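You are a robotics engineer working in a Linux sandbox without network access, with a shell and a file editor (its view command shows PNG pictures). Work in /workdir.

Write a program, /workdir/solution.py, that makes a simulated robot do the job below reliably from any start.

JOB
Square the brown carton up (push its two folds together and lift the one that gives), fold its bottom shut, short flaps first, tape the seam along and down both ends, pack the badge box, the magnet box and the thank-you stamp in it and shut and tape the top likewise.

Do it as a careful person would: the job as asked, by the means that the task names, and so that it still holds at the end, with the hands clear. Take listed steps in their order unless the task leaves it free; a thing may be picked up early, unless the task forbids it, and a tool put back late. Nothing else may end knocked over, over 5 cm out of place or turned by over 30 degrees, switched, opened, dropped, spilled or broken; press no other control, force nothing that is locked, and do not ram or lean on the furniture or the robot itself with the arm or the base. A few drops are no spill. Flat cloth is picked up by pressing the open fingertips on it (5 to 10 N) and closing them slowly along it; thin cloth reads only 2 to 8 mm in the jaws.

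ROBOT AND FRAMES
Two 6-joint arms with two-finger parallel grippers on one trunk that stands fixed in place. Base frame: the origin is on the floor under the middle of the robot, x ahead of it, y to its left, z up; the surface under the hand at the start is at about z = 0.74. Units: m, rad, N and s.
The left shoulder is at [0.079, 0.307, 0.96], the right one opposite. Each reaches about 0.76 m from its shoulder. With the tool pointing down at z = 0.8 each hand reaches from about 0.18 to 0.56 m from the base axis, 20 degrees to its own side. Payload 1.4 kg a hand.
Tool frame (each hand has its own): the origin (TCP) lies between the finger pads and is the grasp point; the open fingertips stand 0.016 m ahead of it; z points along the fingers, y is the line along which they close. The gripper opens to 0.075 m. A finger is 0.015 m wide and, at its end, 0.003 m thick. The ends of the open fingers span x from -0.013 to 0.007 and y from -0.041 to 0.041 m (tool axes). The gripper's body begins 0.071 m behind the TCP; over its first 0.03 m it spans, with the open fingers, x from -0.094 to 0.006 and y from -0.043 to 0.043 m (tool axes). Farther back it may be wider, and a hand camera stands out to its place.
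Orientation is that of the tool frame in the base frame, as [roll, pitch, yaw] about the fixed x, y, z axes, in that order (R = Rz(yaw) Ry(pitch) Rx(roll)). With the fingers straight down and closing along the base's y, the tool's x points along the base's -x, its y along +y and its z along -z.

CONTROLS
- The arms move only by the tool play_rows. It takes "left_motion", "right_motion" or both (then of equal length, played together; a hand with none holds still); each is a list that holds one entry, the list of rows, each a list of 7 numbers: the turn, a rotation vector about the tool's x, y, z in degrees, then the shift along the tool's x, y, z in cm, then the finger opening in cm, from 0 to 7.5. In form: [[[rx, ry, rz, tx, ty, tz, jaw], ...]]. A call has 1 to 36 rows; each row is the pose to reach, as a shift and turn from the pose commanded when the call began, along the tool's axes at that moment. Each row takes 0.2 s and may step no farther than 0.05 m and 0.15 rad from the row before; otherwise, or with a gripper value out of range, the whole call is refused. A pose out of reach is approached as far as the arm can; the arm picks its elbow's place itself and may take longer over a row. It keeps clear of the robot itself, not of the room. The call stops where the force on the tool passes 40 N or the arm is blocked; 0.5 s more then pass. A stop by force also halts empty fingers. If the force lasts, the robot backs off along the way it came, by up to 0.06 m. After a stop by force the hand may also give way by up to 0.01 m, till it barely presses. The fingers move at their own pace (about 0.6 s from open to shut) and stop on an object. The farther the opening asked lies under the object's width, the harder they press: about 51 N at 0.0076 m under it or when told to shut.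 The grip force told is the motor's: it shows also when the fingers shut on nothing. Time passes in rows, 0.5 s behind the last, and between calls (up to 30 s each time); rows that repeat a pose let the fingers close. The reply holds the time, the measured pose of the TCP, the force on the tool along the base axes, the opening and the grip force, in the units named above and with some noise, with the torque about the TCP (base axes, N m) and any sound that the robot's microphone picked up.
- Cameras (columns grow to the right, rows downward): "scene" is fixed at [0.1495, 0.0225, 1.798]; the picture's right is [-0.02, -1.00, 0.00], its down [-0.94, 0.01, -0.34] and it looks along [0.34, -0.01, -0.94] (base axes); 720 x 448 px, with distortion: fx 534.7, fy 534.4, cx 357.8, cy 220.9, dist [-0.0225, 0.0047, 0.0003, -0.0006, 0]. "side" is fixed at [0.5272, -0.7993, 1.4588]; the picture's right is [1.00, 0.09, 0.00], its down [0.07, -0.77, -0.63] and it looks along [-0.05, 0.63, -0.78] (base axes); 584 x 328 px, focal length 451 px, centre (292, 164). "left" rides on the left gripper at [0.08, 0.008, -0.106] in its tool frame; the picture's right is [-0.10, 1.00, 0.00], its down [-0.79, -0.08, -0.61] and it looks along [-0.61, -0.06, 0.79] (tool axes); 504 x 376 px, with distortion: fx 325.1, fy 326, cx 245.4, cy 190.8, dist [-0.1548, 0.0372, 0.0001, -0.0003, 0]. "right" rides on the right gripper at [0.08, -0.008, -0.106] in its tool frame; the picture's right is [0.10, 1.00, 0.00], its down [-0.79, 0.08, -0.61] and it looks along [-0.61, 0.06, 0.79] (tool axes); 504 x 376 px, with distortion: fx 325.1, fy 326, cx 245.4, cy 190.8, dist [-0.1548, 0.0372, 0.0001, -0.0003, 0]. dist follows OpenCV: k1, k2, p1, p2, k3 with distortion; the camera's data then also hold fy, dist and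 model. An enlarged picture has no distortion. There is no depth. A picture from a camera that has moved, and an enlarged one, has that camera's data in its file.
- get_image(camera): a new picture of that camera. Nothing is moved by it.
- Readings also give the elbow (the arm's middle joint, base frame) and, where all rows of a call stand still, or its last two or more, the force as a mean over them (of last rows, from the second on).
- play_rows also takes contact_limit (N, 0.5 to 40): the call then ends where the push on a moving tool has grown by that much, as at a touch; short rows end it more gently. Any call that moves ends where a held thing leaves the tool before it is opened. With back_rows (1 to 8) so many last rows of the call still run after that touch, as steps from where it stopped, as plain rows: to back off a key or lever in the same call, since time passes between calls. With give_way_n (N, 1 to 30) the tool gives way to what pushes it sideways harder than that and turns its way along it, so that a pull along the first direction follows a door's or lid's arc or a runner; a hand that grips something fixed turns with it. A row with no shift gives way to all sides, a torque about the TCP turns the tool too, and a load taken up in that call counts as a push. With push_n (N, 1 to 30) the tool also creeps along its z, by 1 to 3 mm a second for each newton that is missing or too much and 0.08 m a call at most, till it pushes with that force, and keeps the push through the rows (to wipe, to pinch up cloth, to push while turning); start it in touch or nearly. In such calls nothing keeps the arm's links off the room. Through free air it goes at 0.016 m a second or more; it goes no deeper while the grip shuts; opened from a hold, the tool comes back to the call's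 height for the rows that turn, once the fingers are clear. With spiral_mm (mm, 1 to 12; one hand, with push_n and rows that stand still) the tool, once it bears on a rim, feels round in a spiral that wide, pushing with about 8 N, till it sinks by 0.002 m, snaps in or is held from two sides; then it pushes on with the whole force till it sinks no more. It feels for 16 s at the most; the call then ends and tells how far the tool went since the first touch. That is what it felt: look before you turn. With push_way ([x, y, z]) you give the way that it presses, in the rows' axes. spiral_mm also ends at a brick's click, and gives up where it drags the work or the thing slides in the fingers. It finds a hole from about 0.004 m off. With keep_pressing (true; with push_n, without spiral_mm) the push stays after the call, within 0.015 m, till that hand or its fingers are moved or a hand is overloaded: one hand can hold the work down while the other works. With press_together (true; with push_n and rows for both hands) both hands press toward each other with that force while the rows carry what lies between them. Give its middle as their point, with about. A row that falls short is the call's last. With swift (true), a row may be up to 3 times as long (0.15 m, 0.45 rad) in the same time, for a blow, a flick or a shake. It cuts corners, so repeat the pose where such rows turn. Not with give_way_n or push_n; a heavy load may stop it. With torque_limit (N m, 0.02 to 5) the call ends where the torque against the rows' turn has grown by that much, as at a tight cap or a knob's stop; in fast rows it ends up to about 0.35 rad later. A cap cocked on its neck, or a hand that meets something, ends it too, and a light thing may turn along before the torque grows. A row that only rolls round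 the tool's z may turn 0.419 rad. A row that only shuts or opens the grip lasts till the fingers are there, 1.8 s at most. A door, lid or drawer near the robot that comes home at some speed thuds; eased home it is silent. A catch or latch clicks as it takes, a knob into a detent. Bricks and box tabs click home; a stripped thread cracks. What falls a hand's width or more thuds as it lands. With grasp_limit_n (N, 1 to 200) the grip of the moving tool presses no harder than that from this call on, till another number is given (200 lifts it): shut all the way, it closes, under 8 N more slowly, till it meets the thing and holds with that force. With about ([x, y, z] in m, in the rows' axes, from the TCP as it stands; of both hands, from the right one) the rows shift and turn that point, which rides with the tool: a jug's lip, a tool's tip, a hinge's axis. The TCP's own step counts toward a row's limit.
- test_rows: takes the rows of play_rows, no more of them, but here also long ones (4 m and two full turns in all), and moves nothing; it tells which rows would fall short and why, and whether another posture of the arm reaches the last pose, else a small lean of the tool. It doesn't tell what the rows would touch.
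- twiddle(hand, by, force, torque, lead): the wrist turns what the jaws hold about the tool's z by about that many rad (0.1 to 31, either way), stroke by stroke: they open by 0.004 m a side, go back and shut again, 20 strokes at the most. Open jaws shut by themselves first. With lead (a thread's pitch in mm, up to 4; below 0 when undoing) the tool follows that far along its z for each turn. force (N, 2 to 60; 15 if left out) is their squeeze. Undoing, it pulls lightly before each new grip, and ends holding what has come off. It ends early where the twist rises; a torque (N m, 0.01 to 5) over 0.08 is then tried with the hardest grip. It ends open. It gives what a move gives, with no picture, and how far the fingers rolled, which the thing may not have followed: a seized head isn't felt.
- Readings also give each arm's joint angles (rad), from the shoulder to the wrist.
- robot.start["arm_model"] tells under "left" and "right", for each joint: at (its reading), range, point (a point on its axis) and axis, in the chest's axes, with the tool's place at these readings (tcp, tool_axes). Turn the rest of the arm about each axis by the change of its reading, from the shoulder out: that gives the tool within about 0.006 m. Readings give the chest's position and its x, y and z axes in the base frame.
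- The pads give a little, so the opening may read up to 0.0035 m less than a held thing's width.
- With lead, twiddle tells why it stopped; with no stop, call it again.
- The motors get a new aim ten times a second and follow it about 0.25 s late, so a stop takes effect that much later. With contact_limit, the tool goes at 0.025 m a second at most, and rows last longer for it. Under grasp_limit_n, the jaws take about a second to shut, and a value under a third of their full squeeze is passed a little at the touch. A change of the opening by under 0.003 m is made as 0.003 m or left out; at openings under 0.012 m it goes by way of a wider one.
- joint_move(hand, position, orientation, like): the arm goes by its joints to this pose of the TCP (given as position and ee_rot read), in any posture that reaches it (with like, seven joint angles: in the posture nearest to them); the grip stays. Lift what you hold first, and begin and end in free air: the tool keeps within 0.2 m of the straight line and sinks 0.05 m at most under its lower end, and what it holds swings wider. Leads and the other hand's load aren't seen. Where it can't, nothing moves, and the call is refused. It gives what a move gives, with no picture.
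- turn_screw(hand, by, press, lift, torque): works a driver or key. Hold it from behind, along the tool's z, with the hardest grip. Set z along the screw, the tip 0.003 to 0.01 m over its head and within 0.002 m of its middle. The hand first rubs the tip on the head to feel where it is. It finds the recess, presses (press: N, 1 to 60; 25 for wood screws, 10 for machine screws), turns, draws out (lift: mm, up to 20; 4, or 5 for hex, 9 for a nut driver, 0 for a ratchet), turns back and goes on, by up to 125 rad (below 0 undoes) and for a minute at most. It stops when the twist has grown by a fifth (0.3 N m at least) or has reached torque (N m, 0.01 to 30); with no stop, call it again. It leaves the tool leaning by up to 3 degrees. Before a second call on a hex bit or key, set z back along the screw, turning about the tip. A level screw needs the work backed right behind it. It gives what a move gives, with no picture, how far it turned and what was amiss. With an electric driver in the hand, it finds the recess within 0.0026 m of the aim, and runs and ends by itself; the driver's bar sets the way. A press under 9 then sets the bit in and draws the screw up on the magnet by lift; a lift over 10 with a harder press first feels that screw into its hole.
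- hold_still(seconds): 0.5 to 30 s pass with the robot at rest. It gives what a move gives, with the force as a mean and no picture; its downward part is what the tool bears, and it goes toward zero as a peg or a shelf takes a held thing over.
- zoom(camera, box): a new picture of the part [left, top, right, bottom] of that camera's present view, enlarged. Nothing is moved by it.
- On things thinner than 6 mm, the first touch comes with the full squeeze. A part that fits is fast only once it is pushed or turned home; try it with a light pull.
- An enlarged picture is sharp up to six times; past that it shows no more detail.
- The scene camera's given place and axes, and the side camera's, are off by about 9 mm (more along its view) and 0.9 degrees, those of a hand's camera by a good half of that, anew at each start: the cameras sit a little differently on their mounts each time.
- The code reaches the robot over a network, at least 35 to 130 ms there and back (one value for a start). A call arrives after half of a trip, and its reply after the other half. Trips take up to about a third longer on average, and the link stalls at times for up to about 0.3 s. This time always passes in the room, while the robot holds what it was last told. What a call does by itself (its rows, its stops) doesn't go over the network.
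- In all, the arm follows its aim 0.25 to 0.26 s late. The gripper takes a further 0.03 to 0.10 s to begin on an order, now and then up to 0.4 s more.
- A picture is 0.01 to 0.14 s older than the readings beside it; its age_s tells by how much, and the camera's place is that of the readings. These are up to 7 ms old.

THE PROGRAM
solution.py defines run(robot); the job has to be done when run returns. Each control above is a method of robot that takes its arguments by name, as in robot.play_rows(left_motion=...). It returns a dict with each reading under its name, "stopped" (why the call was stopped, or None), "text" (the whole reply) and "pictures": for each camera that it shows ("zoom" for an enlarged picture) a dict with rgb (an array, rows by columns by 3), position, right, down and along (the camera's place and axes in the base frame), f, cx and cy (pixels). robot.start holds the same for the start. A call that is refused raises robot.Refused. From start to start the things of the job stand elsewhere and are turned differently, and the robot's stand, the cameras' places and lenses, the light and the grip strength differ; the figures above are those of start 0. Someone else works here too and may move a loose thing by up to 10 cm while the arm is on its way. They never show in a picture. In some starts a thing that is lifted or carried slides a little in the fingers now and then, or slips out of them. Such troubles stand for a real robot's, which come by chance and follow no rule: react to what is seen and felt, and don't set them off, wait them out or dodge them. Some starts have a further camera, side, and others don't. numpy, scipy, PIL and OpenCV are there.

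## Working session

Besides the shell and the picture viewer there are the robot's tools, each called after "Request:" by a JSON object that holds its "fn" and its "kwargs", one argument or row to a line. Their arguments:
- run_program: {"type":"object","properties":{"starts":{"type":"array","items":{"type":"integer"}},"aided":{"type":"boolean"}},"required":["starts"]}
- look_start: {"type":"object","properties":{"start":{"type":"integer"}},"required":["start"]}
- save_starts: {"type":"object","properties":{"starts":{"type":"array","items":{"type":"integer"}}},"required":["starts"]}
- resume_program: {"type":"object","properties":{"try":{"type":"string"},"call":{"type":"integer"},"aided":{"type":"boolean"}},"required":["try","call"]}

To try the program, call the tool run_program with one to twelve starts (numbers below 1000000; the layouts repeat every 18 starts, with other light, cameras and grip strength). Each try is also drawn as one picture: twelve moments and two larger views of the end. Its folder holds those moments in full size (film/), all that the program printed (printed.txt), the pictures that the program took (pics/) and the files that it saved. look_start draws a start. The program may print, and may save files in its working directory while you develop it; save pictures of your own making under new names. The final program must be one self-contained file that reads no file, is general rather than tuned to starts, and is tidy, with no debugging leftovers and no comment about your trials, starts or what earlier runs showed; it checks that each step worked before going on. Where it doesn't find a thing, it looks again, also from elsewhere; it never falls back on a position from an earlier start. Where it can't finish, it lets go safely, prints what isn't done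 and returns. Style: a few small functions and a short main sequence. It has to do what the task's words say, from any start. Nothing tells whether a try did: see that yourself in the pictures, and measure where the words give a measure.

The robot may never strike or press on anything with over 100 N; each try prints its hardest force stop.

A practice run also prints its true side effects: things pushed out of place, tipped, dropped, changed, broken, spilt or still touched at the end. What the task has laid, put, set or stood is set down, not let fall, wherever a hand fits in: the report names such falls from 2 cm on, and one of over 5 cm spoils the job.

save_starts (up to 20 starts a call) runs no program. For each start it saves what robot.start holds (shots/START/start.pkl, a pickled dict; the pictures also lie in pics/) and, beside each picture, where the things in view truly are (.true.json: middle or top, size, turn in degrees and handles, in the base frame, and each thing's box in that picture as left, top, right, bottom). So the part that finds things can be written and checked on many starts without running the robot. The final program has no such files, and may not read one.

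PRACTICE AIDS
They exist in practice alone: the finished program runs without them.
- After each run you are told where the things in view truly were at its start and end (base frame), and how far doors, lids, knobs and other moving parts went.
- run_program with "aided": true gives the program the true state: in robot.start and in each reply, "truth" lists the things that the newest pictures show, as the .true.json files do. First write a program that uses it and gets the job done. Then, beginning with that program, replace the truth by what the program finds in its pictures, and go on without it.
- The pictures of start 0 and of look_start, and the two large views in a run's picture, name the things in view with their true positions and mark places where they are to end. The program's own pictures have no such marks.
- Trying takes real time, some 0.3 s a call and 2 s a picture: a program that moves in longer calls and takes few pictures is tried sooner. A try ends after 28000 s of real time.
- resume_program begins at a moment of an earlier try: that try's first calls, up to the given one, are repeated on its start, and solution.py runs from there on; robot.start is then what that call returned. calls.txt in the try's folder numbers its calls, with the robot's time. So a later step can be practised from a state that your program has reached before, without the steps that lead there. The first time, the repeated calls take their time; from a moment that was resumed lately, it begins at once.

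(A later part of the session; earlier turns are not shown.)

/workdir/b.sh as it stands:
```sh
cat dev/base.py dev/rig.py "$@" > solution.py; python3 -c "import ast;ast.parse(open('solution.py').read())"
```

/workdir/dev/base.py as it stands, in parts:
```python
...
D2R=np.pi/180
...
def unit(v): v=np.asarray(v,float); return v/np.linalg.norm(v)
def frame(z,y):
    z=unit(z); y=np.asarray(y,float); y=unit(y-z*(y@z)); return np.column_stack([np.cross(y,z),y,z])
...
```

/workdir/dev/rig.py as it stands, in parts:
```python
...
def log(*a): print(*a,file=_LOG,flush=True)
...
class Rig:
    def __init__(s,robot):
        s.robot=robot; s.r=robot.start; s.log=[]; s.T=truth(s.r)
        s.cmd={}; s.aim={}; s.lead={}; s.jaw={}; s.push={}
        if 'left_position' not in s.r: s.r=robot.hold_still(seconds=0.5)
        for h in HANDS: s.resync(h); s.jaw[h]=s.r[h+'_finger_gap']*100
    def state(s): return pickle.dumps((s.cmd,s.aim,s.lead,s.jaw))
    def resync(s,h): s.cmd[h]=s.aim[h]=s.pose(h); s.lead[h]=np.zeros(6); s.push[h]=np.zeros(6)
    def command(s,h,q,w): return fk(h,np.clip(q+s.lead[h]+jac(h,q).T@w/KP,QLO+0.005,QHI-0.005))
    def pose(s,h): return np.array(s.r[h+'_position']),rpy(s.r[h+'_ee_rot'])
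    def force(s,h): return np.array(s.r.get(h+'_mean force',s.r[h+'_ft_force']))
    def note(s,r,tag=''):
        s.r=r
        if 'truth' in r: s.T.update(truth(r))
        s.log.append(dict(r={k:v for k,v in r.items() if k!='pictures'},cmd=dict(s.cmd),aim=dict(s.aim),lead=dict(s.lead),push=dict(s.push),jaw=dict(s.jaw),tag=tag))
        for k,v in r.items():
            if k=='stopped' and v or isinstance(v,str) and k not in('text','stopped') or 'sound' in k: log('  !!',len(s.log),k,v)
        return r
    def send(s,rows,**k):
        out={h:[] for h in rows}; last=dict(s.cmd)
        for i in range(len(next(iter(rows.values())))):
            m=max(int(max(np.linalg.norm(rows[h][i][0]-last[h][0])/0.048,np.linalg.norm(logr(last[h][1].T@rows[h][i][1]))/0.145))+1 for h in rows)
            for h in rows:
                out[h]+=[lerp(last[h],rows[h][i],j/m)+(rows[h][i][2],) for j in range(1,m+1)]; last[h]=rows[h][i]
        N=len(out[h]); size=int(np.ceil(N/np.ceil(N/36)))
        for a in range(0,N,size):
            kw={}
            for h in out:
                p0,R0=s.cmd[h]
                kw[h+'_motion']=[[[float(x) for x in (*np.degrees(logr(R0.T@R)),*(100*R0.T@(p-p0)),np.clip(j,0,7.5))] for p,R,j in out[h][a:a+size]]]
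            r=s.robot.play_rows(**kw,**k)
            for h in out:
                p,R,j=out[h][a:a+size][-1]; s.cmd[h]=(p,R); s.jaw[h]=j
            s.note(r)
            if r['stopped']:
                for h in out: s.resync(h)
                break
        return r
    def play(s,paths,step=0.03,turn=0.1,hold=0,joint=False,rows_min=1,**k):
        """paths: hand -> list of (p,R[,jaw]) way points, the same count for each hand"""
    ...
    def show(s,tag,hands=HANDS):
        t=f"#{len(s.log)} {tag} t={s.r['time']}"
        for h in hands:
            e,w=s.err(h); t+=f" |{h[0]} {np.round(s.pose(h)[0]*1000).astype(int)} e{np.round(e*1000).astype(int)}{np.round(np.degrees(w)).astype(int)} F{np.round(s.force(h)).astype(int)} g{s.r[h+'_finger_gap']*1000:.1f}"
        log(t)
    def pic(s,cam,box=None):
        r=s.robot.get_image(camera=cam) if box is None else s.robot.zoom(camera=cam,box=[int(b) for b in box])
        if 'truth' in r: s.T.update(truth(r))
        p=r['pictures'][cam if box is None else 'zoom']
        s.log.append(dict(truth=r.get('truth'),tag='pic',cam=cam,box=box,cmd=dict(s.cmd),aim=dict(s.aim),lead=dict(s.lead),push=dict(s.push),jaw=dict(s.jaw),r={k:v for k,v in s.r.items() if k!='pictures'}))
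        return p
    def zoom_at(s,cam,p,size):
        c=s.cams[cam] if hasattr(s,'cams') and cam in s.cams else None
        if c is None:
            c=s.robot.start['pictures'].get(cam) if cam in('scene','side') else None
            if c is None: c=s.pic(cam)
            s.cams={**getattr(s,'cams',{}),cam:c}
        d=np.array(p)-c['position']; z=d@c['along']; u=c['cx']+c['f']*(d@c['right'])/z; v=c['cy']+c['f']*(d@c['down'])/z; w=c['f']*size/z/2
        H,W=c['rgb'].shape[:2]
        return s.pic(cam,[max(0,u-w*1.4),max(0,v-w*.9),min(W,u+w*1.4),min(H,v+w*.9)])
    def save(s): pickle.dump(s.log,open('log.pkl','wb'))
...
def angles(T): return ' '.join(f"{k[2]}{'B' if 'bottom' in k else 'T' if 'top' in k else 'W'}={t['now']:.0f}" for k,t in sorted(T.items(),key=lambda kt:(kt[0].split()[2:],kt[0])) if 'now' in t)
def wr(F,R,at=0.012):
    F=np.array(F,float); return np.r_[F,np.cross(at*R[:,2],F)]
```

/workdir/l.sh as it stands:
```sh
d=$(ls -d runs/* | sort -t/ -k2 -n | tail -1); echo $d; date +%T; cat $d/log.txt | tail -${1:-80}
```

View /workdir/v/m.png

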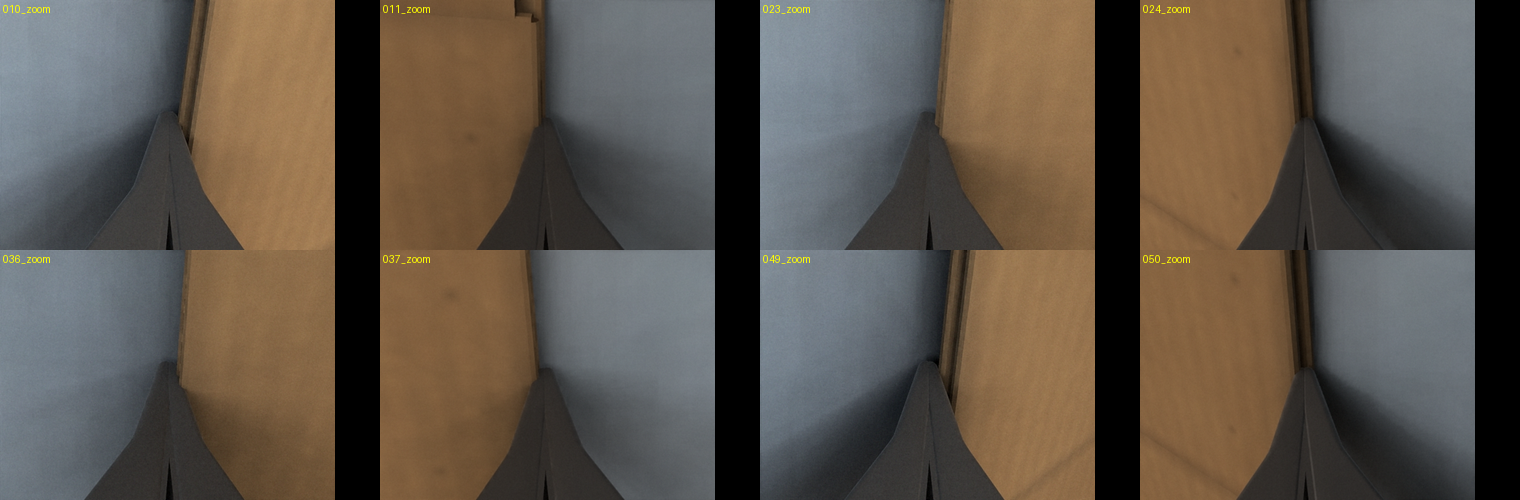

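```bash
cd /workdir; cat > dev/e5.py <<'EOF'
def run(robot):
    g=Rig(robot); T=g.T
    def geo():
        b=T['c back wall']; a=-unit(b['axis']); u=np.cross(Z,a); RF=np.array(b['pivot']); RF[2]=0.747; return a,u,RF,RF+0.37*u
    def tip(p,R): return p-0.017*R[:,2]
    def Rs(tl,tr): return frame(-Z*np.cos(tl*D2R)-u*np.sin(tl*D2R),u),frame(-Z*np.cos(tr*D2R)+u*np.sin(tr*D2R),u)
    def opened(): return T['c left wall']['now']>5
    for (tl,tr,zl,zr,sweep) in ((45,45,0.742,0.747,((45,45),(35,35),(25,25),(15,15),(5,5))),(5,5,0.741,0.742,((5,5),(12,12),(20,20),(28,28),(35,35))),(40,5,0.741,0.742,((40,5),(40,12),(40,20),(30,20),(20,20),(10,20)))):
        a,u,RF,LF=geo(); log('config',tl,tr,RF,a)
        RL,RR=Rs(tl,tr)
        l0=LF+0.015*u; l0[2]=zl; r0=RF-0.015*u; r0[2]=zr
        N=np.zeros(3)
        g.play({'left':[(tip(l0+0.10*Z,RL),RL,0,N),(tip(l0+0.02*Z,RL),RL)],'right':[(tip(r0+0.10*Z,RR),RR,0,N),(tip(r0+0.02*Z,RR),RR)]},hold=3)
        g.play({'left':[(tip(l0,RL),RL)],'right':[(tip(r0,RR),RR)]},hold=2,step=0.005)
        l0=l0-0.011*u; r0=r0+0.011*u
        g.play({'left':[(tip(l0,RL),RL,0,wr(-8*u,RL))],'right':[(tip(r0,RR),RR,0,wr(8*u,RR))]},rows_min=5,hold=2); g.show('in')
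        r1=r0+0.025*Z; F=30; d=unit(u-0.07*Z)
        g.play({'left':[(tip(l0,RL),RL,0,wr(-8*d,RL))],'right':[(tip(r1,RR),RR,0,wr(8*d,RR))]},rows_min=5,hold=2); g.show('up')
        for t in sweep:
            RL,RR=Rs(*t)
            g.play({'left':[(tip(l0,RL),RL,0,wr(-F*d,RL))],'right':[(tip(r1,RR),RR,0,wr(F*d,RR))]},rows_min=7,hold=2); g.show(str(t)); log('     ',T['c left wall']['now'],T['c back wall']['now'],g.T['c back wall']['pivot'])
            if opened() or g.r['stopped']: break
        g.pic('right',[170,100,330,220]); g.pic('left',[170,100,330,220])
        if opened(): break
        g.play({'left':[(tip(l0,RL),RL,0,wr(-5*d,RL)),(tip(l0,RL),RL,0,N),(tip(l0+0.015*u+0.02*Z,RL),RL)],'right':[(tip(r0,RR),RR,0,wr(5*d,RR)),(tip(r0,RR),RR,0,N),(tip(r0-0.015*u+0.02*Z,RR),RR)]},rows_min=5)
    g.pic('side')
    g.save()
EOF
./b.sh dev/e5.py
```

```text
(no output)
```

Request:
{"fn": "run_program", "kwargs": {
  "starts": [1],
  "aided": true
}}

```text
start 1: the program ran to its end; ended at 69 s after 35 calls; force stops 0; side effects: none; picture: runs/008_start1/film.png
truly, at the start (base frame, m): brown carton middle [0.357, -0.127, 0.742], turned -89.0 degrees; badge box middle [0.262, 0.081, 0.755], turned 151.0 degrees; brown carton inside top [0.312, -0.127, 0.818], turned -89.0 degrees; magnet box middle [0.373, 0.115, 0.757], turned -135.0 degrees; thank-you stamp middle [0.578, -0.041, 0.752], turned -154.0 degrees; brown carton back wall middle [0.358, -0.277, 0.751], turned to 178.0 degrees (shut 90.0, open 0.0); brown carton back bottom flap middle [0.269, -0.277, 0.751], turned to 0.0 degrees (shut 90.0, open 0.0); brown carton front bottom flap middle [0.268, -0.128, 0.742], turned to 0.0 degrees (shut 90.0, open 0.0); brown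 carton left wall middle [0.356, -0.092, 0.748], turned to 2.0 degrees (shut 90.0, open 0.0); brown carton back top flap middle [0.447, -0.276, 0.751], turned to 0.0 degrees (shut 90.0, open 0.0); brown carton left bottom flap middle [0.271, -0.092, 0.748], turned to 0.0 degrees (shut 90.0, open 0.0); brown carton front top flap middle [0.445, -0.126, 0.742], turned to 0.0 degrees (shut 90.0, open 0.0); brown carton left top flap middle [0.441, -0.091, 0.748], turned to 0.0 degrees (shut 90.0, open 0.0); teal tape gun middle [0.479, -0.595, 0.769], turned 20.0 degrees
truly, at the end (base frame, m): brown carton middle [0.349, -0.044, 0.742], turned -88.0 degrees; badge box middle [0.259, 0.096, 0.755], turned 162.0 degrees; brown carton inside top [0.304, -0.045, 0.818], turned -88.0 degrees; magnet box middle [0.374, 0.113, 0.757], turned -134.0 degrees; thank-you stamp middle [0.578, -0.041, 0.752], turned -154.0 degrees; brown carton left wall middle [0.347, -0.009, 0.748], turned to 2.0 degrees (shut 90.0, open 0.0); brown carton left bottom flap middle [0.262, -0.012, 0.748], turned to 0.0 degrees (shut 90.0, open 0.0); brown carton left top flap middle [0.432, -0.005, 0.748], turned to 0.0 degrees (shut 90.0, open 0.0); brown carton front bottom flap middle [0.26, -0.047, 0.742], turned to 0.0 degrees (shut 90.0, open 0.0); brown carton front top flap middle [0.437, -0.04, 0.742], turned to 0.0 degrees (shut 90.0, open 0.0); brown carton right wall middle [0.355, -0.229, 0.744], turned to 2.0 degrees (shut 90.0, open 0.0); brown carton right top flap middle [0.44, -0.225, 0.744], turned to 0.0 degrees (shut 90.0, open 0.0); brown carton right bottom flap middle [0.271, -0.232, 0.744], turned to 0.0 degrees (shut 90.0, open 0.0); brown carton back wall middle [0.354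, -0.194, 0.751], turned to 178.0 degrees (shut 90.0, open 0.0); brown carton back top flap middle [0.443, -0.19, 0.751], turned to 0.0 degrees (shut 90.0, open 0.0); brown carton back bottom flap middle [0.265, -0.197, 0.751], turned to 0.0 degrees (shut 90.0, open 0.0)
truly, parts that move: brown carton back wall turns from 90 (shut) to 0 (open) degrees: 178 at the start, 178 to 178 on the way, 178 at the end; brown carton back bottom flap turns from 90 (shut) to 0 (open) degrees: 0 at the start, 0 to 0 on the way, 0 at the end; brown carton front bottom flap turns from 90 (shut) to 0 (open) degrees: 0 at the start, 0 to 0 on the way, 0 at the end; brown carton left wall turns from 90 (shut) to 0 (open) degrees: 2 at the start, 2 to 2 on the way, 2 at the end; brown carton back top flap turns from 90 (shut) to 0 (open) degrees: 0 at the start, 0 to 0 on the way, 0 at the end; brown carton left bottom flap turns from 90 (shut) to 0 (open) degrees: 0 at the start, 0 to 0 on the way, 0 at the end; brown carton front top flap turns from 90 (shut) to 0 (open) degrees: 0 at the start, 0 to 0 on the way, 0 at the end; brown carton left top flap turns from 90 (shut) to 0 (open) degrees: 0 at the start, 0 to 0 on the way, 0 at the end
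```

```bash
cd /workdir; ./l.sh; ./m.py -c 4 -w 380
```

```text
runs/008_start1
23:15:15
config 45 45 [ 0.359 -0.387  0.747] [ 1.    0.01 -0.  ]
#3 in t=7.4 |l [362 -22 770] e[  7 -21  16][-4 -3 -2] F[-2  1  1] g0.0 |r [ 354 -377  766] e[-5 26  7][ 6  3 -2] F[ 2 -2 -1] g0.0
#4 up t=9.4 |l [363 -24 772] e[  8 -23  18][-5 -4 -2] F[-2  2  1] g0.0 |r [ 347 -371  792] e[-12  32   8][ 8  5 -2] F[ 1 -1 -2] g0.0
#5 (45, 45) t=11.7 |l [354 -83 828] e[ -1 -82  74][-20  -8 -11] F[-1  1  0] g0.0 |r [ 346 -308  844] e[-13  95  60][23 16 -9] F[ 1 -1 -1] g0.0
      2.0 178.0 [0.356, -0.37, 0.749]
#6 (35, 35) t=14.1 |l [ 356 -108  856] e[   1 -105  100][-28  -9 -12] F[ 0  0 -2] g0.0 |r [ 333 -289  843] e[-26 111  57][ 28  18 -10] F[ 2 -2 -1] g0.0
      2.0 178.0 [0.356, -0.37, 0.749]
#7 (25, 25) t=16.5 |l [ 360 -135  870] e[   5 -130  113][-34  -8 -12] F[-2  2  0] g0.0 |r [ 322 -276  840] e[-37 122  53][30 16 -9] F[ 2 -2 -1] g0.0
      2.0 178.0 [0.356, -0.37, 0.749]
#8 (15, 15) t=18.9 |l [ 366 -162  879] e[  10 -154  121][-38  -9 -10] F[-3  3  0] g0.0 |r [ 316 -266  831] e[-43 129  43][31 15 -8] F[ 2 -2 -1] g0.0
      2.0 178.0 [0.356, -0.37, 0.749]
#9 (5, 5) t=21.3 |l [ 366 -187  873] e[  11 -175  114][-42  -8  -8] F[-3  4  0] g0.0 |r [ 314 -261  816] e[-45 131  27][32 13 -6] F[ 2 -1 -1] g0.0
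      2.0 178.0 [0.356, -0.37, 0.749]
config 5 5 [ 0.365 -0.352  0.747] [ 0.9982  0.0599 -0.    ]
#15 in t=31.5 |l [349  12 763] e[  6 -11   5][-3 -1  0] F[-2  8  2] g0.0 |r [ 360 -349  758] e[-5  8 -1][3 1 0] F[ 2 -8  0] g0.0
#16 up t=33.5 |l [349  12 763] e[  6 -11   5][-2 -1  0] F[-2  8  1] g0.0 |r [ 362 -348  780] e[-4  9 -4][3 1 0] F[ 0 -7 -2] g0.0
#17 (5, 5) t=35.9 |l [352   6 765] e[ 10 -17   7][-3 -2  0] F[-2 28 -1] g0.0 |r [ 362 -343  784] e[-4 15  0][4 1 0] F[  1 -27   0] g0.0
      2.0 178.0 [0.365, -0.347, 0.774]
  !! 18 stopped stopped in row 9 (left hand): the arm was blocked (hand on something outside); the commanded pose is now the measured one
  !! 18 stopped in row 9 (left hand) the arm was blocked (hand on something outside); the commanded pose is now the measured one
#18 (12, 12) t=38.7 |l [349  12 764] e[0 0 0][0 0 0] F[ 3 24  0] g0.0 |r [ 358 -352  782] e[0 0 0][0 0 0] F[ -1 -25   1] g0.0
      2.0 178.0 [0.362, -0.35, 0.774]
config 40 5 [ 0.363 -0.348  0.747] [ 0.9988  0.0499 -0.    ]
#24 in t=49.4 |l [356   9 772] e[ 13 -27  18][-6 -4 -1] F[-2  1  1] g0.0 |r [ 359 -320  759] e[-5 34  0][ 7  1 -1] F[ 2 -1 -1] g0.0
#25 up t=51.4 |l [358   8 774] e[ 14 -29  20][-6 -4 -1] F[-2  1  1] g0.0 |r [ 350 -317  783] e[-13  37  -1][ 8  3 -1] F[ 0 -1 -2] g0.0
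#26 (40, 5) t=53.8 |l [356 -52 829] e[ 12 -89  75][-23  -9 -10] F[-1  1 -1] g0.0 |r [ 331 -228  816] e[-32 126  32][30 10 -4] F[ 1 -1  0] g0.0
      2.0 178.0 [0.354, -0.314, 0.749]
#27 (40, 12) t=56.1 |l [356 -53 830] e[ 13 -89  76][-23 -10 -10] F[ 0  0 -1] g0.0 |r [ 320 -225  826] e[-44 130  42][31 14 -5] F[-2  1  0] g0.0
      2.0 178.0 [0.354, -0.314, 0.749]
#28 (40, 20) t=58.5 |l [356 -53 830] e[ 13 -90  76][-23 -10 -10] F[ 0  1 -1] g0.0 |r [ 322 -232  833] e[-42 126  50][30 15 -7] F[-2  1  1] g0.0
      2.0 178.0 [0.354, -0.314, 0.749]
#29 (30, 20) t=60.9 |l [360 -80 860] e[  16 -114  104][-31 -10 -11] F[ 0  0 -2] g0.0 |r [ 322 -232  833] e[-42 126  50][30 15 -7] F[-2  2  1] g0.0
      2.0 178.0 [0.354, -0.314, 0.749]
#30 (20, 20) t=63.3 |l [ 367 -108  871] e[  23 -139  114][-36 -11 -10] F[-2  2  0] g0.0 |r [ 322 -232  833] e[-41 126  50][30 15 -7] F[-2  2  1] g0.0
      2.0 178.0 [0.354, -0.314, 0.749]
#31 (10, 20) t=65.7 |l [ 374 -135  875] e[  30 -163  117][-40 -11  -8] F[-2  2  1] g0.0 |r [ 322 -232  834] e[-41 126  51][30 15 -7] F[-2  1  1] g0.0
      2.0 178.0 [0.354, -0.314, 0.749]
runs/008_start1 7 (1520, 500)
```

View /workdir/v/m.png

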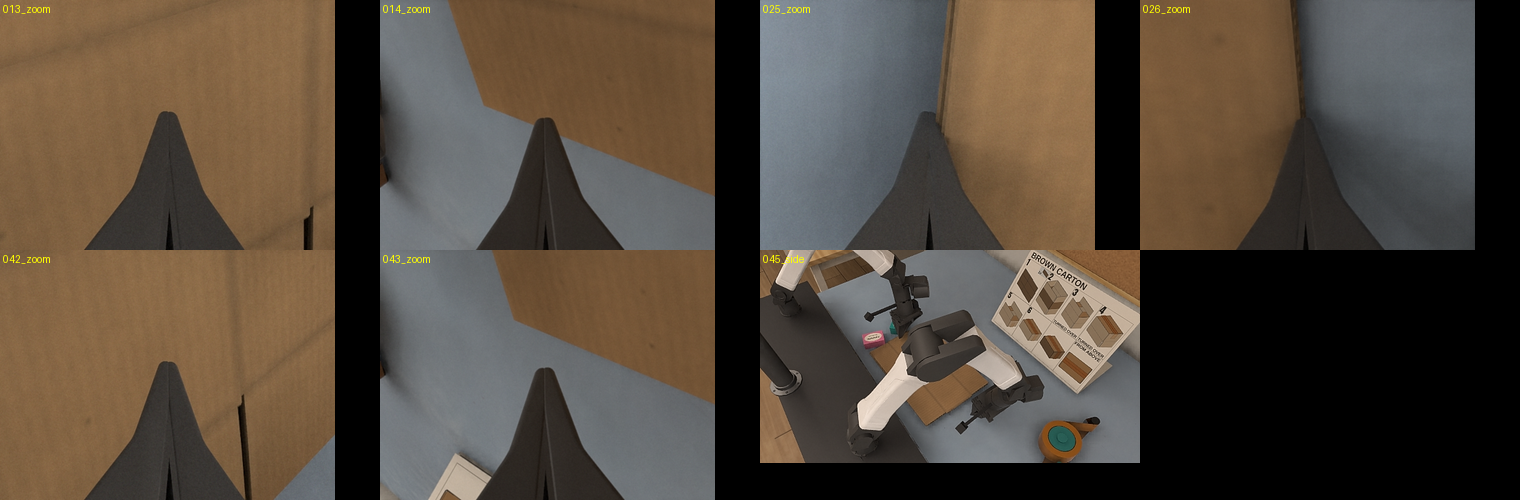

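```bash
cd /workdir; cat > dev/e5.py <<'EOF'
def run(robot):
    g=Rig(robot); T=g.T
    def geo():
        b=T['c back wall']; a=-unit(b['axis']); u=np.cross(Z,a); RF=np.array(b['pivot']); RF[2]=0.747; return a,u,RF,RF+0.37*u
    def tip(p,R): return p-0.012*R[:,2]
    def Rs(tl,tr): return frame(-Z*np.cos(tl*D2R)-u*np.sin(tl*D2R),u),frame(-Z*np.cos(tr*D2R)+u*np.sin(tr*D2R),u)
    def opened(): return T['c left wall']['now']>5
    a,u,RF,LF=geo()
    RL,RR=Rs(10,10)
    l0=LF+0.015*u; l0[2]=0.745; r0=RF-0.015*u; r0[2]=0.745
    N=np.zeros(3)
    g.play({'left':[(tip(l0+0.10*Z,RL),RL,0,N),(tip(l0+0.02*Z,RL),RL)],'right':[(tip(r0+0.10*Z,RR),RR,0,N),(tip(r0+0.02*Z,RR),RR)]},hold=3)
    g.play({'left':[(tip(l0,RL),RL)],'right':[(tip(r0,RR),RR)]},hold=2,step=0.005)
    l0=l0-0.018*u; r0=r0+0.018*u
    g.play({'left':[(tip(l0,RL),RL)],'right':[(tip(r0,RR),RR)]},hold=2,step=0.005); g.show('touch')
    g.play({'left':[(tip(l0,RL),RL,0,wr(-8*u-2*Z,RL))],'right':[(tip(r0,RR),RR,0,wr(8*u-1*Z,RR))]},rows_min=5,hold=2); g.show('in')
    r1=r0+0.02*Z; F=21; d=unit(u-0.06*Z)
    g.play({'left':[(tip(l0,RL),RL,0,wr(-8*d-2*Z,RL))],'right':[(tip(r1,RR),RR,0,wr(8*d+Z,RR))]},rows_min=5,hold=2); g.show('up')
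    sw=[(3,0),(3,35),(9,35),(9,0),(15,0),(15,35),(21,35),(21,0),(27,0),(27,35),(35,35),(35,0)]
    for t in sw:
        RL,RR=Rs(*t)
        g.play({'left':[(tip(l0,RL),RL,0,wr(-F*d-2*Z,RL))],'right':[(tip(r1,RR),RR,0,wr(F*d+Z,RR))]},turn=0.03,rows_min=5,hold=2); g.show(str(t)); log('     ',T['c left wall']['now'],T['c back wall']['now'],g.T['c back wall']['pivot'])
        if opened() or g.r['stopped']: break
    g.pic('right',[170,100,330,220]); g.pic('left',[170,100,330,220])
    g.pic('side')
    g.save()
EOF
./b.sh dev/e5.py
```

```text
(no output)
```

Request:
{"fn": "run_program", "kwargs": {
  "starts": [1],
  "aided": true
}}

```text
start 1: the program ran to its end; ended at 28 s after 13 calls; force stops 0; side effects: order carton is still touched; order carton back is still touched; order carton left is still touched; picture: runs/009_start1/film.png
truly, at the start (base frame, m): brown carton middle [0.357, -0.127, 0.742], turned -89.0 degrees; badge box middle [0.262, 0.081, 0.755], turned 151.0 degrees; brown carton inside top [0.312, -0.127, 0.818], turned -89.0 degrees; magnet box middle [0.373, 0.115, 0.757], turned -135.0 degrees; thank-you stamp middle [0.578, -0.041, 0.752], turned -154.0 degrees; brown carton back wall middle [0.358, -0.277, 0.751], turned to 178.0 degrees (shut 90.0, open 0.0); brown carton back bottom flap middle [0.269, -0.277, 0.751], turned to 0.0 degrees (shut 90.0, open 0.0); brown carton front bottom flap middle [0.268, -0.128, 0.742], turned to 0.0 degrees (shut 90.0, open 0.0); brown carton left wall middle [0.356, -0.092, 0.748], turned to 2.0 degrees (shut 90.0, open 0.0); brown carton back top flap middle [0.447, -0.276, 0.751], turned to 0.0 degrees (shut 90.0, open 0.0); brown carton left bottom flap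 middle [0.271, -0.092, 0.748], turned to 0.0 degrees (shut 90.0, open 0.0); brown carton front top flap middle [0.445, -0.126, 0.742], turned to 0.0 degrees (shut 90.0, open 0.0); brown carton left top flap middle [0.441, -0.091, 0.748], turned to 0.0 degrees (shut 90.0, open 0.0); teal tape gun middle [0.479, -0.595, 0.769], turned 20.0 degrees
truly, at the end (base frame, m): brown carton middle [0.356, -0.122, 0.742], turned -90.0 degrees; badge box middle [0.262, 0.081, 0.755], turned 151.0 degrees; brown carton inside top [0.311, -0.122, 0.819], turned -90.0 degrees; magnet box middle [0.373, 0.115, 0.757], turned -135.0 degrees; thank-you stamp middle [0.578, -0.041, 0.752], turned -154.0 degrees; brown carton left wall middle [0.356, -0.086, 0.757], turned to 8.6 degrees (shut 90.0, open 0.0); brown carton right wall middle [0.355, -0.307, 0.753], turned to 8.6 degrees (shut 90.0, open 0.0); brown carton back wall middle [0.355, -0.271, 0.768], turned to 171.4 degrees (shut 90.0, open 0.0); brown carton left top flap middle [0.441, -0.087, 0.757], turned to -0.0 degrees (shut 90.0, open 0.0); brown carton right bottom flap middle [0.27, -0.306, 0.753], turned to -0.0 degrees (shut 90.0, open 0.0); brown carton left bottom flap middle [0.271, -0.086, 0.757], turned to 0.0 degrees (shut 90.0, open 0.0); brown carton back bottom flap middle [0.266, -0.27, 0.768], turned to 0.0 degrees (shut 90.0, open 0.0); brown carton back top flap middle [0.444, -0.271, 0.768], turned to -0.0 degrees (shut 90.0, open 0.0); brown carton front top flap middle [0.445, -0.123, 0.742], turned to 0.0 degrees (shut 90.0, open 0.0); brown carton front bottom flap middle [0.267, -0.122, 0.742], turned to 0.1 degrees (shut 90.0, open 0.0); teal tape gun middle [0.479, -0.595, 0.769], turned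 20.0 degrees
truly, parts that move: brown carton back wall turns from 90 (shut) to 0 (open) degrees: 178 at the start, 171.4 to 178 on the way, 171.4 at the end; brown carton back bottom flap turns from 90 (shut) to 0 (open) degrees: 0 at the start, 0 to 0 on the way, 0 at the end; brown carton front bottom flap turns from 90 (shut) to 0 (open) degrees: 0 at the start, 0 to 0.1 on the way, 0.1 at the end; brown carton left wall turns from 90 (shut) to 0 (open) degrees: 2 at the start, 2 to 8.6 on the way, 8.6 at the end; brown carton back top flap turns from 90 (shut) to 0 (open) degrees: 0 at the start, 0 to 0 on the way, -0 at the end; brown carton left bottom flap turns from 90 (shut) to 0 (open) degrees: 0 at the start, 0 to 0 on the way, 0 at the end; brown carton front top flap turns from 90 (shut) to 0 (open) degrees: 0 at the start, 0 to 0 on the way, 0 at the end; brown carton left top flap turns from 90 (shut) to 0 (open) degrees: 0 at the start, 0 to 0 on the way, -0 at the end
```

```bash
cd /workdir; ./l.sh; ./m.py -c 3 -w 450
```

```text
runs/009_start1
23:16:59
#3 touch t=7.2 |l [353 -12 759] e[-3  6  2][1 1 0] F[-2  3  1] g0.0 |r [ 359 -392  756] e[ 0 -6 -1][-1  0  0] F[ 2 -3  0] g0.0
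#4 in t=9.2 |l [355 -22 760] e[ 0 -4  3][0 0 0] F[-3 10  3] g0.0 |r [ 358 -382  756] e[-1  4 -1][1 0 0] F[ 2 -9  0] g0.0
#5 up t=11.1 |l [355 -22 760] e[ 0 -4  3][0 0 0] F[-2 10  3] g0.0 |r [ 359 -382  776] e[ 0  4 -1][1 0 0] F[ 0 -8 -2] g0.0
#6 (3, 0) t=13.3 |l [357 -26 761] e[ 1 -7  4][-3 -1  0] F[-3 23  2] g0.0 |r [ 354 -378  774] e[-5  6 -3][2 0 0] F[  2 -21   0] g0.0
      2.0 178.0 [0.355, -0.381, 0.766]
#7 (3, 35) t=18.5 |l [357 -27 761] e[ 2 -7  4][-3 -1  0] F[-3 23  2] g0.0 |r [ 361 -382  779] e[2 9 4][2 0 0] F[ -1 -17   1] g0.0
      2.0 178.0 [0.361, -0.381, 0.773]
#8 (9, 35) t=20.5 |l [359 -26 762] e[ 3 -7  5][-1 -1 -1] F[ 3 17  3] g0.0 |r [ 361 -382  779] e[2 9 4][2 0 0] F[ -2 -17   1] g0.0
      2.0 178.0 [0.361, -0.381, 0.773]
#9 (9, 0) t=25.7 |l [359 -26 762] e[ 4 -8  5][-2 -1 -1] F[ 3 17  2] g0.0 |r [ 353 -378  774] e[-6  6 -3][2 1 1] F[  2 -22   0] g0.0
      2.0 178.0 [0.353, -0.382, 0.766]
#10 (15, 0) t=27.7 |l [359 -24 762] e[ 4 -7  5][-1 -1  0] F[ 3 18  3] g0.0 |r [ 353 -377  774] e[-6  7 -3][2 1 0] F[  2 -20   0] g0.0
      8.6 171.4 [0.354, -0.381, 0.766]
runs/009_start1 3 (1350, 297)
```

View /workdir/v/m.png

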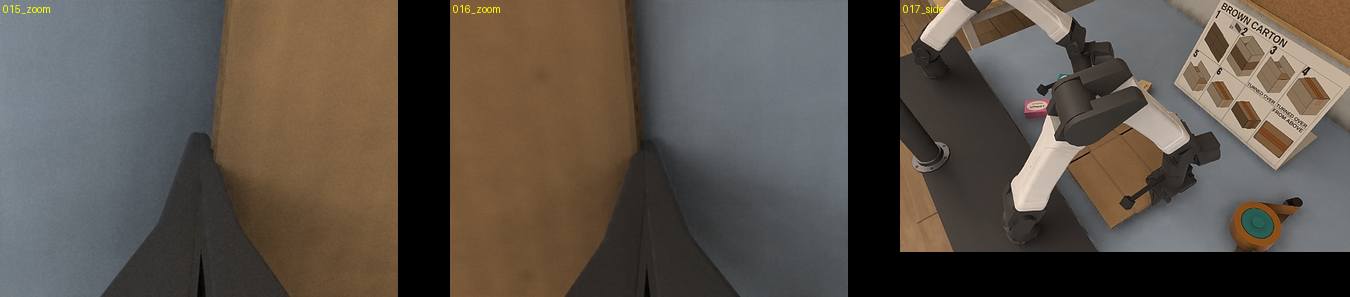

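```bash
cd /workdir; python3 - <<'EOF'
s=open('dev/rig.py').read()
s=s.replace("s.jaw[h]=s.r[h+'_finger_gap']*100\n","""s.jaw[h]=s.r[h+'_finger_gap']*100
        if 'RESUME' in globals():
            e=pickle.loads(RESUME); s.log=[None]*e['n']; s.cams=e['cams']; s.T={**e['T'],**s.T}
            s.cmd,s.aim,s.lead,s.jaw,s.push=[e[k] for k in('cmd','aim','lead','jaw','push')]
""")
s=s.replace("if 'left_position' not in s.r: s.r=robot.hold_still(seconds=0.5)","if 'left_position' not in s.r: s.r=pickle.loads(RESUME)['r']")
s=s.replace("push=dict(s.push),","push=dict(s.push),T=dict(s.T),")
s=s.replace("""            s.note(r)
            if r['stopped']:
                for h in out: s.resync(h)
                break""","""            if r['stopped']:
                s.r=r
                for h in out: s.resync(h)
            s.note(r)
            if r['stopped']: break""")
s=s.replace("H,W=c['rgb'].shape[:2]","H,W=c['rgb'].shape[:2] if 'rgb' in c else c['shape']")
open('dev/rig.py','w').write(s)
EOF
cat > r.py <<'EOF'
#!/usr/bin/env python3
# r.py run call files... : build solution.py that resumes
import sys,glob,pickle,os
run,call=int(sys.argv[1]),int(sys.argv[2])
d=[r for r in glob.glob('runs/*') if int(os.path.basename(r).split('_')[0])==run][0]
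L=pickle.load(open(d+'/log.pkl','rb')); e=dict(L[call-1]); e['n']=call; e.setdefault('T',{})
st=int(os.path.basename(d).split('start')[1].split('_')[0])
P=pickle.load(open(f'shots/{st}/start.pkl','rb'))['pictures']
e['cams']={c:{**{k:v for k,v in P[c].items() if k!='rgb'},'shape':P[c]['rgb'].shape[:2]} for c in('scene','side') if c in P}
src=''.join(open(f).read() for f in ['dev/base.py','dev/rig.py']+sys.argv[3:])
open('solution.py','w').write(src+'\nRESUME=%r\n'%pickle.dumps(e)); compile(src,'s','exec'); print(os.path.basename(d),call)
EOF
chmod +x r.py
cat > dev/e6.py <<'EOF'
def run(robot):
    g=Rig(robot); T=g.T; g.pic('side')
    b=T['c back wall']; a=-unit(b['axis']); u=np.cross(Z,a)
    def tip(p,R): return p-0.012*R[:,2]
    def Rs(tl,tr): return frame(-Z*np.cos(tl*D2R)-u*np.sin(tl*D2R),u),frame(-Z*np.cos(tr*D2R)+u*np.sin(tr*D2R),u)
    l0=g.aim['left'][0]+0.012*g.aim['left'][1][:,2]; r1=g.aim['right'][0]+0.012*g.aim['right'][1][:,2]
    t0=7*D2R
    def arc(th): t=th*D2R; return r1+0.15*(u*(np.cos(t0)-np.cos(t))+Z*(np.sin(t)-np.sin(t0)))
    for th,F in ((15,8),(30,4),(45,3),(60,2),(75,2),(90,2),(100,2)):
        RL,RR=Rs(15+th*0.35,th*0.6)
        g.play({'left':[(tip(l0,RL),RL,0,wr(-F*u-2*Z,RL))],'right':[(tip(arc(th),RR),RR,0,wr(F*u,RR))]},step=0.01,rows_min=5,hold=1); g.show(str(th)); log('    ',angles(T),T['c back wall']['pivot'])
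    g.pic('side'); g.pic('scene')
    for k in range(5):
        g.play({'right':[(g.aim['right'][0]-0.025*u,RR,0,np.zeros(3))]},step=0.01,hold=2); log(angles(T))
    g.pic('side')
    for k in range(3):
        g.note(robot.hold_still(seconds=5)); log(angles(g.T))
    g.save()
EOF
./r.py 9 10 dev/e6.py
```

```text
009_start1 10
```

Request:
{"fn": "resume_program", "kwargs": {
  "try": "009_start1",
  "call": 10,
  "aided": true
}}

```text
start 1: the program ran to its end; ended at 65 s after 19 calls; force stops 0; side effects: order carton left is still touched; order carton right is still touched; order magnets is still touched; picture: runs/010_start1/film.png
truly, at the start (base frame, m): brown carton middle [0.357, -0.127, 0.742], turned -89.0 degrees; badge box middle [0.262, 0.081, 0.755], turned 151.0 degrees; brown carton inside top [0.312, -0.127, 0.818], turned -89.0 degrees; magnet box middle [0.373, 0.115, 0.757], turned -135.0 degrees; thank-you stamp middle [0.578, -0.041, 0.752], turned -154.0 degrees; brown carton back wall middle [0.358, -0.277, 0.751], turned to 178.0 degrees (shut 90.0, open 0.0); brown carton back bottom flap middle [0.269, -0.277, 0.751], turned to 0.0 degrees (shut 90.0, open 0.0); brown carton front bottom flap middle [0.268, -0.128, 0.742], turned to 0.0 degrees (shut 90.0, open 0.0); brown carton left wall middle [0.356, -0.092, 0.748], turned to 2.0 degrees (shut 90.0, open 0.0); brown carton back top flap middle [0.447, -0.276, 0.751], turned to 0.0 degrees (shut 90.0, open 0.0); brown carton left bottom flap middle [0.271, -0.092, 0.748], turned to 0.0 degrees (shut 90.0, open 0.0); brown carton front top flap middle [0.445, -0.126, 0.742], turned to 0.0 degrees (shut 90.0, open 0.0); brown carton left top flap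 middle [0.441, -0.091, 0.748], turned to 0.0 degrees (shut 90.0, open 0.0); teal tape gun middle [0.479, -0.595, 0.769], turned 20.0 degrees
truly, at the end (base frame, m): brown carton middle [0.362, -0.119, 0.768], turned -90.0 degrees; badge box middle [0.262, 0.081, 0.755], turned 151.0 degrees; brown carton inside top [0.318, -0.1, 0.843], turned -90.0 degrees; magnet box middle [0.374, 0.111, 0.758], turned -134.0 degrees; thank-you stamp middle [0.578, -0.041, 0.752], turned -154.0 degrees; brown carton left wall middle [0.362, -0.07, 0.79], turned to 23.2 degrees (shut 90.0, open 0.0); brown carton right wall middle [0.363, -0.286, 0.84], turned to 23.2 degrees (shut 90.0, open 0.0); brown carton left bottom flap middle [0.277, -0.07, 0.79], turned to 0.0 degrees (shut 90.0, open 0.0); brown carton left top flap middle [0.447, -0.07, 0.79], turned to 0.0 degrees (shut 90.0, open 0.0); brown carton right top flap middle [0.448, -0.286, 0.84], turned to 0.0 degrees (shut 90.0, open 0.0); brown carton back wall middle [0.363, -0.237, 0.862], turned to 156.8 degrees (shut 90.0, open 0.0); brown carton right bottom flap middle [0.278, -0.286, 0.84], turned to 0.0 degrees (shut 90.0, open 0.0); brown carton front bottom flap middle [0.274, -0.119, 0.768], turned to 0.0 degrees (shut 90.0, open 0.0); brown carton front top flap middle [0.451, -0.118, 0.768], turned to -0.0 degrees (shut 90.0, open 0.0); brown carton back top flap middle [0.451, -0.237, 0.862], turned to -0.0 degrees (shut 90.0, open 0.0); brown carton back bottom flap middle [0.274, -0.237, 0.862], turned to 0.0 degrees (shut 90.0, open 0.0)
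truly, parts that move: brown carton back wall turns from 90 (shut) to 0 (open) degrees: 178 at the start, 139.7 to 178 on the way, 156.8 at the end; brown carton back bottom flap turns from 90 (shut) to 0 (open) degrees: 0 at the start, 0 to 0 on the way, 0 at the end; brown carton front bottom flap turns from 90 (shut) to 0 (open) degrees: 0 at the start, 0 to 0.1 on the way, 0 at the end; brown carton left wall turns from 90 (shut) to 0 (open) degrees: 2 at the start, 2 to 40.3 on the way, 23.2 at the end; brown carton back top flap turns from 90 (shut) to 0 (open) degrees: 0 at the start, 0 to 0 on the way, -0 at the end; brown carton left bottom flap turns from 90 (shut) to 0 (open) degrees: 0 at the start, 0 to 0 on the way, 0 at the end; brown carton front top flap turns from 90 (shut) to 0 (open) degrees: 0 at the start, 0 to 0 on the way, -0 at the end; brown carton left top flap turns from 90 (shut) to 0 (open) degrees: 0 at the start, 0 to 0 on the way, 0 at the end
```

```bash
cd /workdir; ./l.sh; ./m.py -c 2 -w 600; head -14 $(ls -d runs/* | tail -1)/calls.txt | tail -6
```

```text
runs/010_start1
23:19:31
#12 15 t=29.5 |l [357 -18 760] e[ 2 -3  4][-1  0  0] F[2 6 4] g0.0 |r [ 358 -378  797] e[-1  3 -1][0 1 0] F[ 0 -7 -2] g0.0
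     bB=0 fB=0 lB=0 rB=-0 bT=-0 fT=0 lT=-0 bW=168 lW=12 [0.36, -0.377, 0.789]
#13 30 t=31.3 |l [357 -16 759] e[ 2 -1  3][0 0 0] F[2 3 4] g0.0 |r [ 361 -375  831] e[ 2 -6 -2][-2  0  0] F[ 0 -5 -1] g0.0
     bB=0 fB=0 lB=0 rB=-0 bT=-0 fT=0 lT=-0 bW=172 lW=8 [0.362, -0.372, 0.824]
#14 45 t=33.0 |l [357 -14 758] e[2 0 3][0 0 0] F[2 4 4] g0.0 |r [ 364 -367  859] e[  5 -20  -5][-5 -1  1] F[ 1 -7  1] g0.0
     bB=0 fB=0 lB=0 rB=-0 bT=-0 fT=0 lT=-0 bW=172 lW=8 [0.366, -0.364, 0.852]
#15 60 t=34.8 |l [357 -11 758] e[1 2 3][0 0 0] F[2 3 5] g0.0 |r [ 371 -343  884] e[ 11 -26  -3][-6 -4  1] F[ 1 -6  1] g0.0
     bB=0 fB=0 lB=0 rB=-0 bT=-0 fT=0 lT=-0 bW=144 lW=36 [0.372, -0.338, 0.878]
#16 75 t=36.6 |l [356 -10 756] e[1 2 2][0 0 0] F[1 3 5] g0.0 |r [ 359 -280  904] e[-1  2  4][ 1 -1  0] F[ 0 -2  1] g0.0
     bB=0 fB=0 lB=0 rB=-0 bT=-0 fT=0 lT=-0 bW=140 lW=40 [0.359, -0.296, 0.946]
#17 90 t=38.4 |l [358  -9 755] e[2 3 2][1 1 1] F[ 2  3 10] g0.0 |r [ 359 -253  901] e[-1 -8 -2][-1  0  0] F[ 0 -7  4] g0.0
     bB=0 fB=0 lB=0 rB=-0 bT=-0 fT=0 lT=-0 bW=145 lW=35 [0.357, -0.284, 0.971]
#18 100 t=40.2 |l [358 -12 763] e[ 3 -1 10][-1  1  1] F[-1  2  9] g0.0 |r [ 360 -219  900] e[-1  0  0][0 0 0] F[ 0 -1  1] g0.0
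     bB=0 fB=0 lB=0 rB=-0 bT=-0 fT=0 lT=-0 bW=155 lW=25 [0.355, -0.271, 1.011]
bB=0 fB=0 lB=0 rB=-0 bT=-0 fT=0 lT=-0 rT=-0 bW=156 lW=24 rW=24
bB=0 fB=0 lB=0 rB=0 bT=-0 fT=-0 lT=0 rT=0 bW=157 lW=23 rW=23
bB=0 fB=0 lB=0 rB=0 bT=-0 fT=-0 lT=0 rT=0 bW=157 lW=23 rW=23
bB=0 fB=0 lB=0 rB=0 bT=-0 fT=-0 lT=0 rT=0 bW=157 lW=23 rW=23
  ?? unreachable right [ 0.3594 -0.3445  0.9004] [-0.5048  0.7929  1.4453  1.5917  0.7041 -0.8234]
bB=0 fB=0 lB=0 rB=0 bT=-0 fT=-0 lT=0 rT=0 bW=157 lW=23 rW=23
bB=0 fB=0 lB=0 rB=0 bT=-0 fT=-0 lT=0 rT=0 bW=157 lW=23 rW=23
bB=0 fB=0 lB=0 rB=0 bT=-0 fT=-0 lT=0 rT=0 bW=157 lW=23 rW=23
bB=0 fB=0 lB=0 rB=0 bT=-0 fT=-0 lT=0 rT=0 bW=157 lW=23 rW=23
runs/010_start1 4 (1200, 792)
9 25.7 s play_rows
10 27.7 s play_rows
11 27.7 s get_image
12 29.5 s play_rows
13 31.3 s play_rows
14 33.0 s play_rows
```

View /workdir/v/m.png

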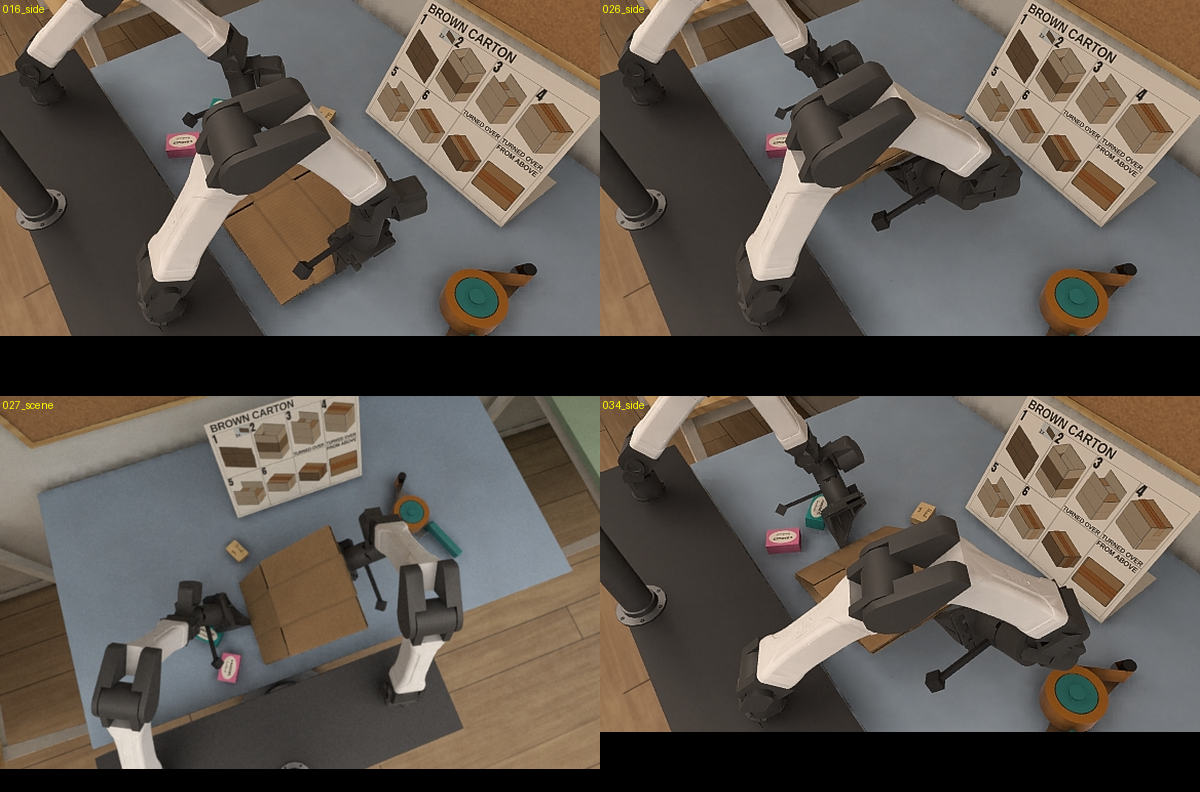

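```bash
cd /workdir; cat > dev/e6.py <<'EOF'
def run(robot):
    g=Rig(robot); T=g.T; g.pic('side')
    b=T['c back wall']; a=-unit(b['axis']); u=np.cross(Z,a)
    def tip(p,R): return p-0.012*R[:,2]
    def Rs(tl,tr): return frame(-Z*np.cos(tl*D2R)-u*np.sin(tl*D2R),u),frame(-Z*np.cos(tr*D2R)+u*np.sin(tr*D2R),u)
    l0=g.aim['left'][0]+0.012*g.aim['left'][1][:,2]; r1=g.aim['right'][0]+0.012*g.aim['right'][1][:,2]
    t0=7*D2R
    def arc(th): t=th*D2R; return r1+0.15*(u*(np.cos(t0)-np.cos(t))+Z*(np.sin(t)-np.sin(t0)))
    def step(th,F):
        RL,RR=Rs(15+th*0.3,0); sh=-u*0.07*min(1,max(0,th-20)/70)+Z*0.01*min(1,max(0,th-20)/30)
        l=l0+sh; r=arc(th)+sh; d=unit(l-r)
        g.play({'left':[(tip(l,RL),RL,0,wr(-F*d,RL))],'right':[(tip(r,RR),RR,0,wr(F*d,RR))]},step=0.01,rows_min=4,hold=2); g.show(str(th)); log('    ',angles(T),T['c back wall']['pivot'],T['c left wall']['pivot'],T['c right wall']['pivot'])
    for th,F in ((15,16),(25,12),(35,9),(50,6),(70,5),(90,4),(100,4),(110,4)): step(th,F)
    g.pic('side'); g.pic('scene')
    for th,F in ((100,2),(90,0),(80,0),(60,0)): step(th,F)
    g.pic('side')
    for k in range(3):
        g.note(robot.hold_still(seconds=5)); log(angles(g.T))
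    g.save()
EOF
./r.py 9 10 dev/e6.py
```

```text
009_start1 10
```

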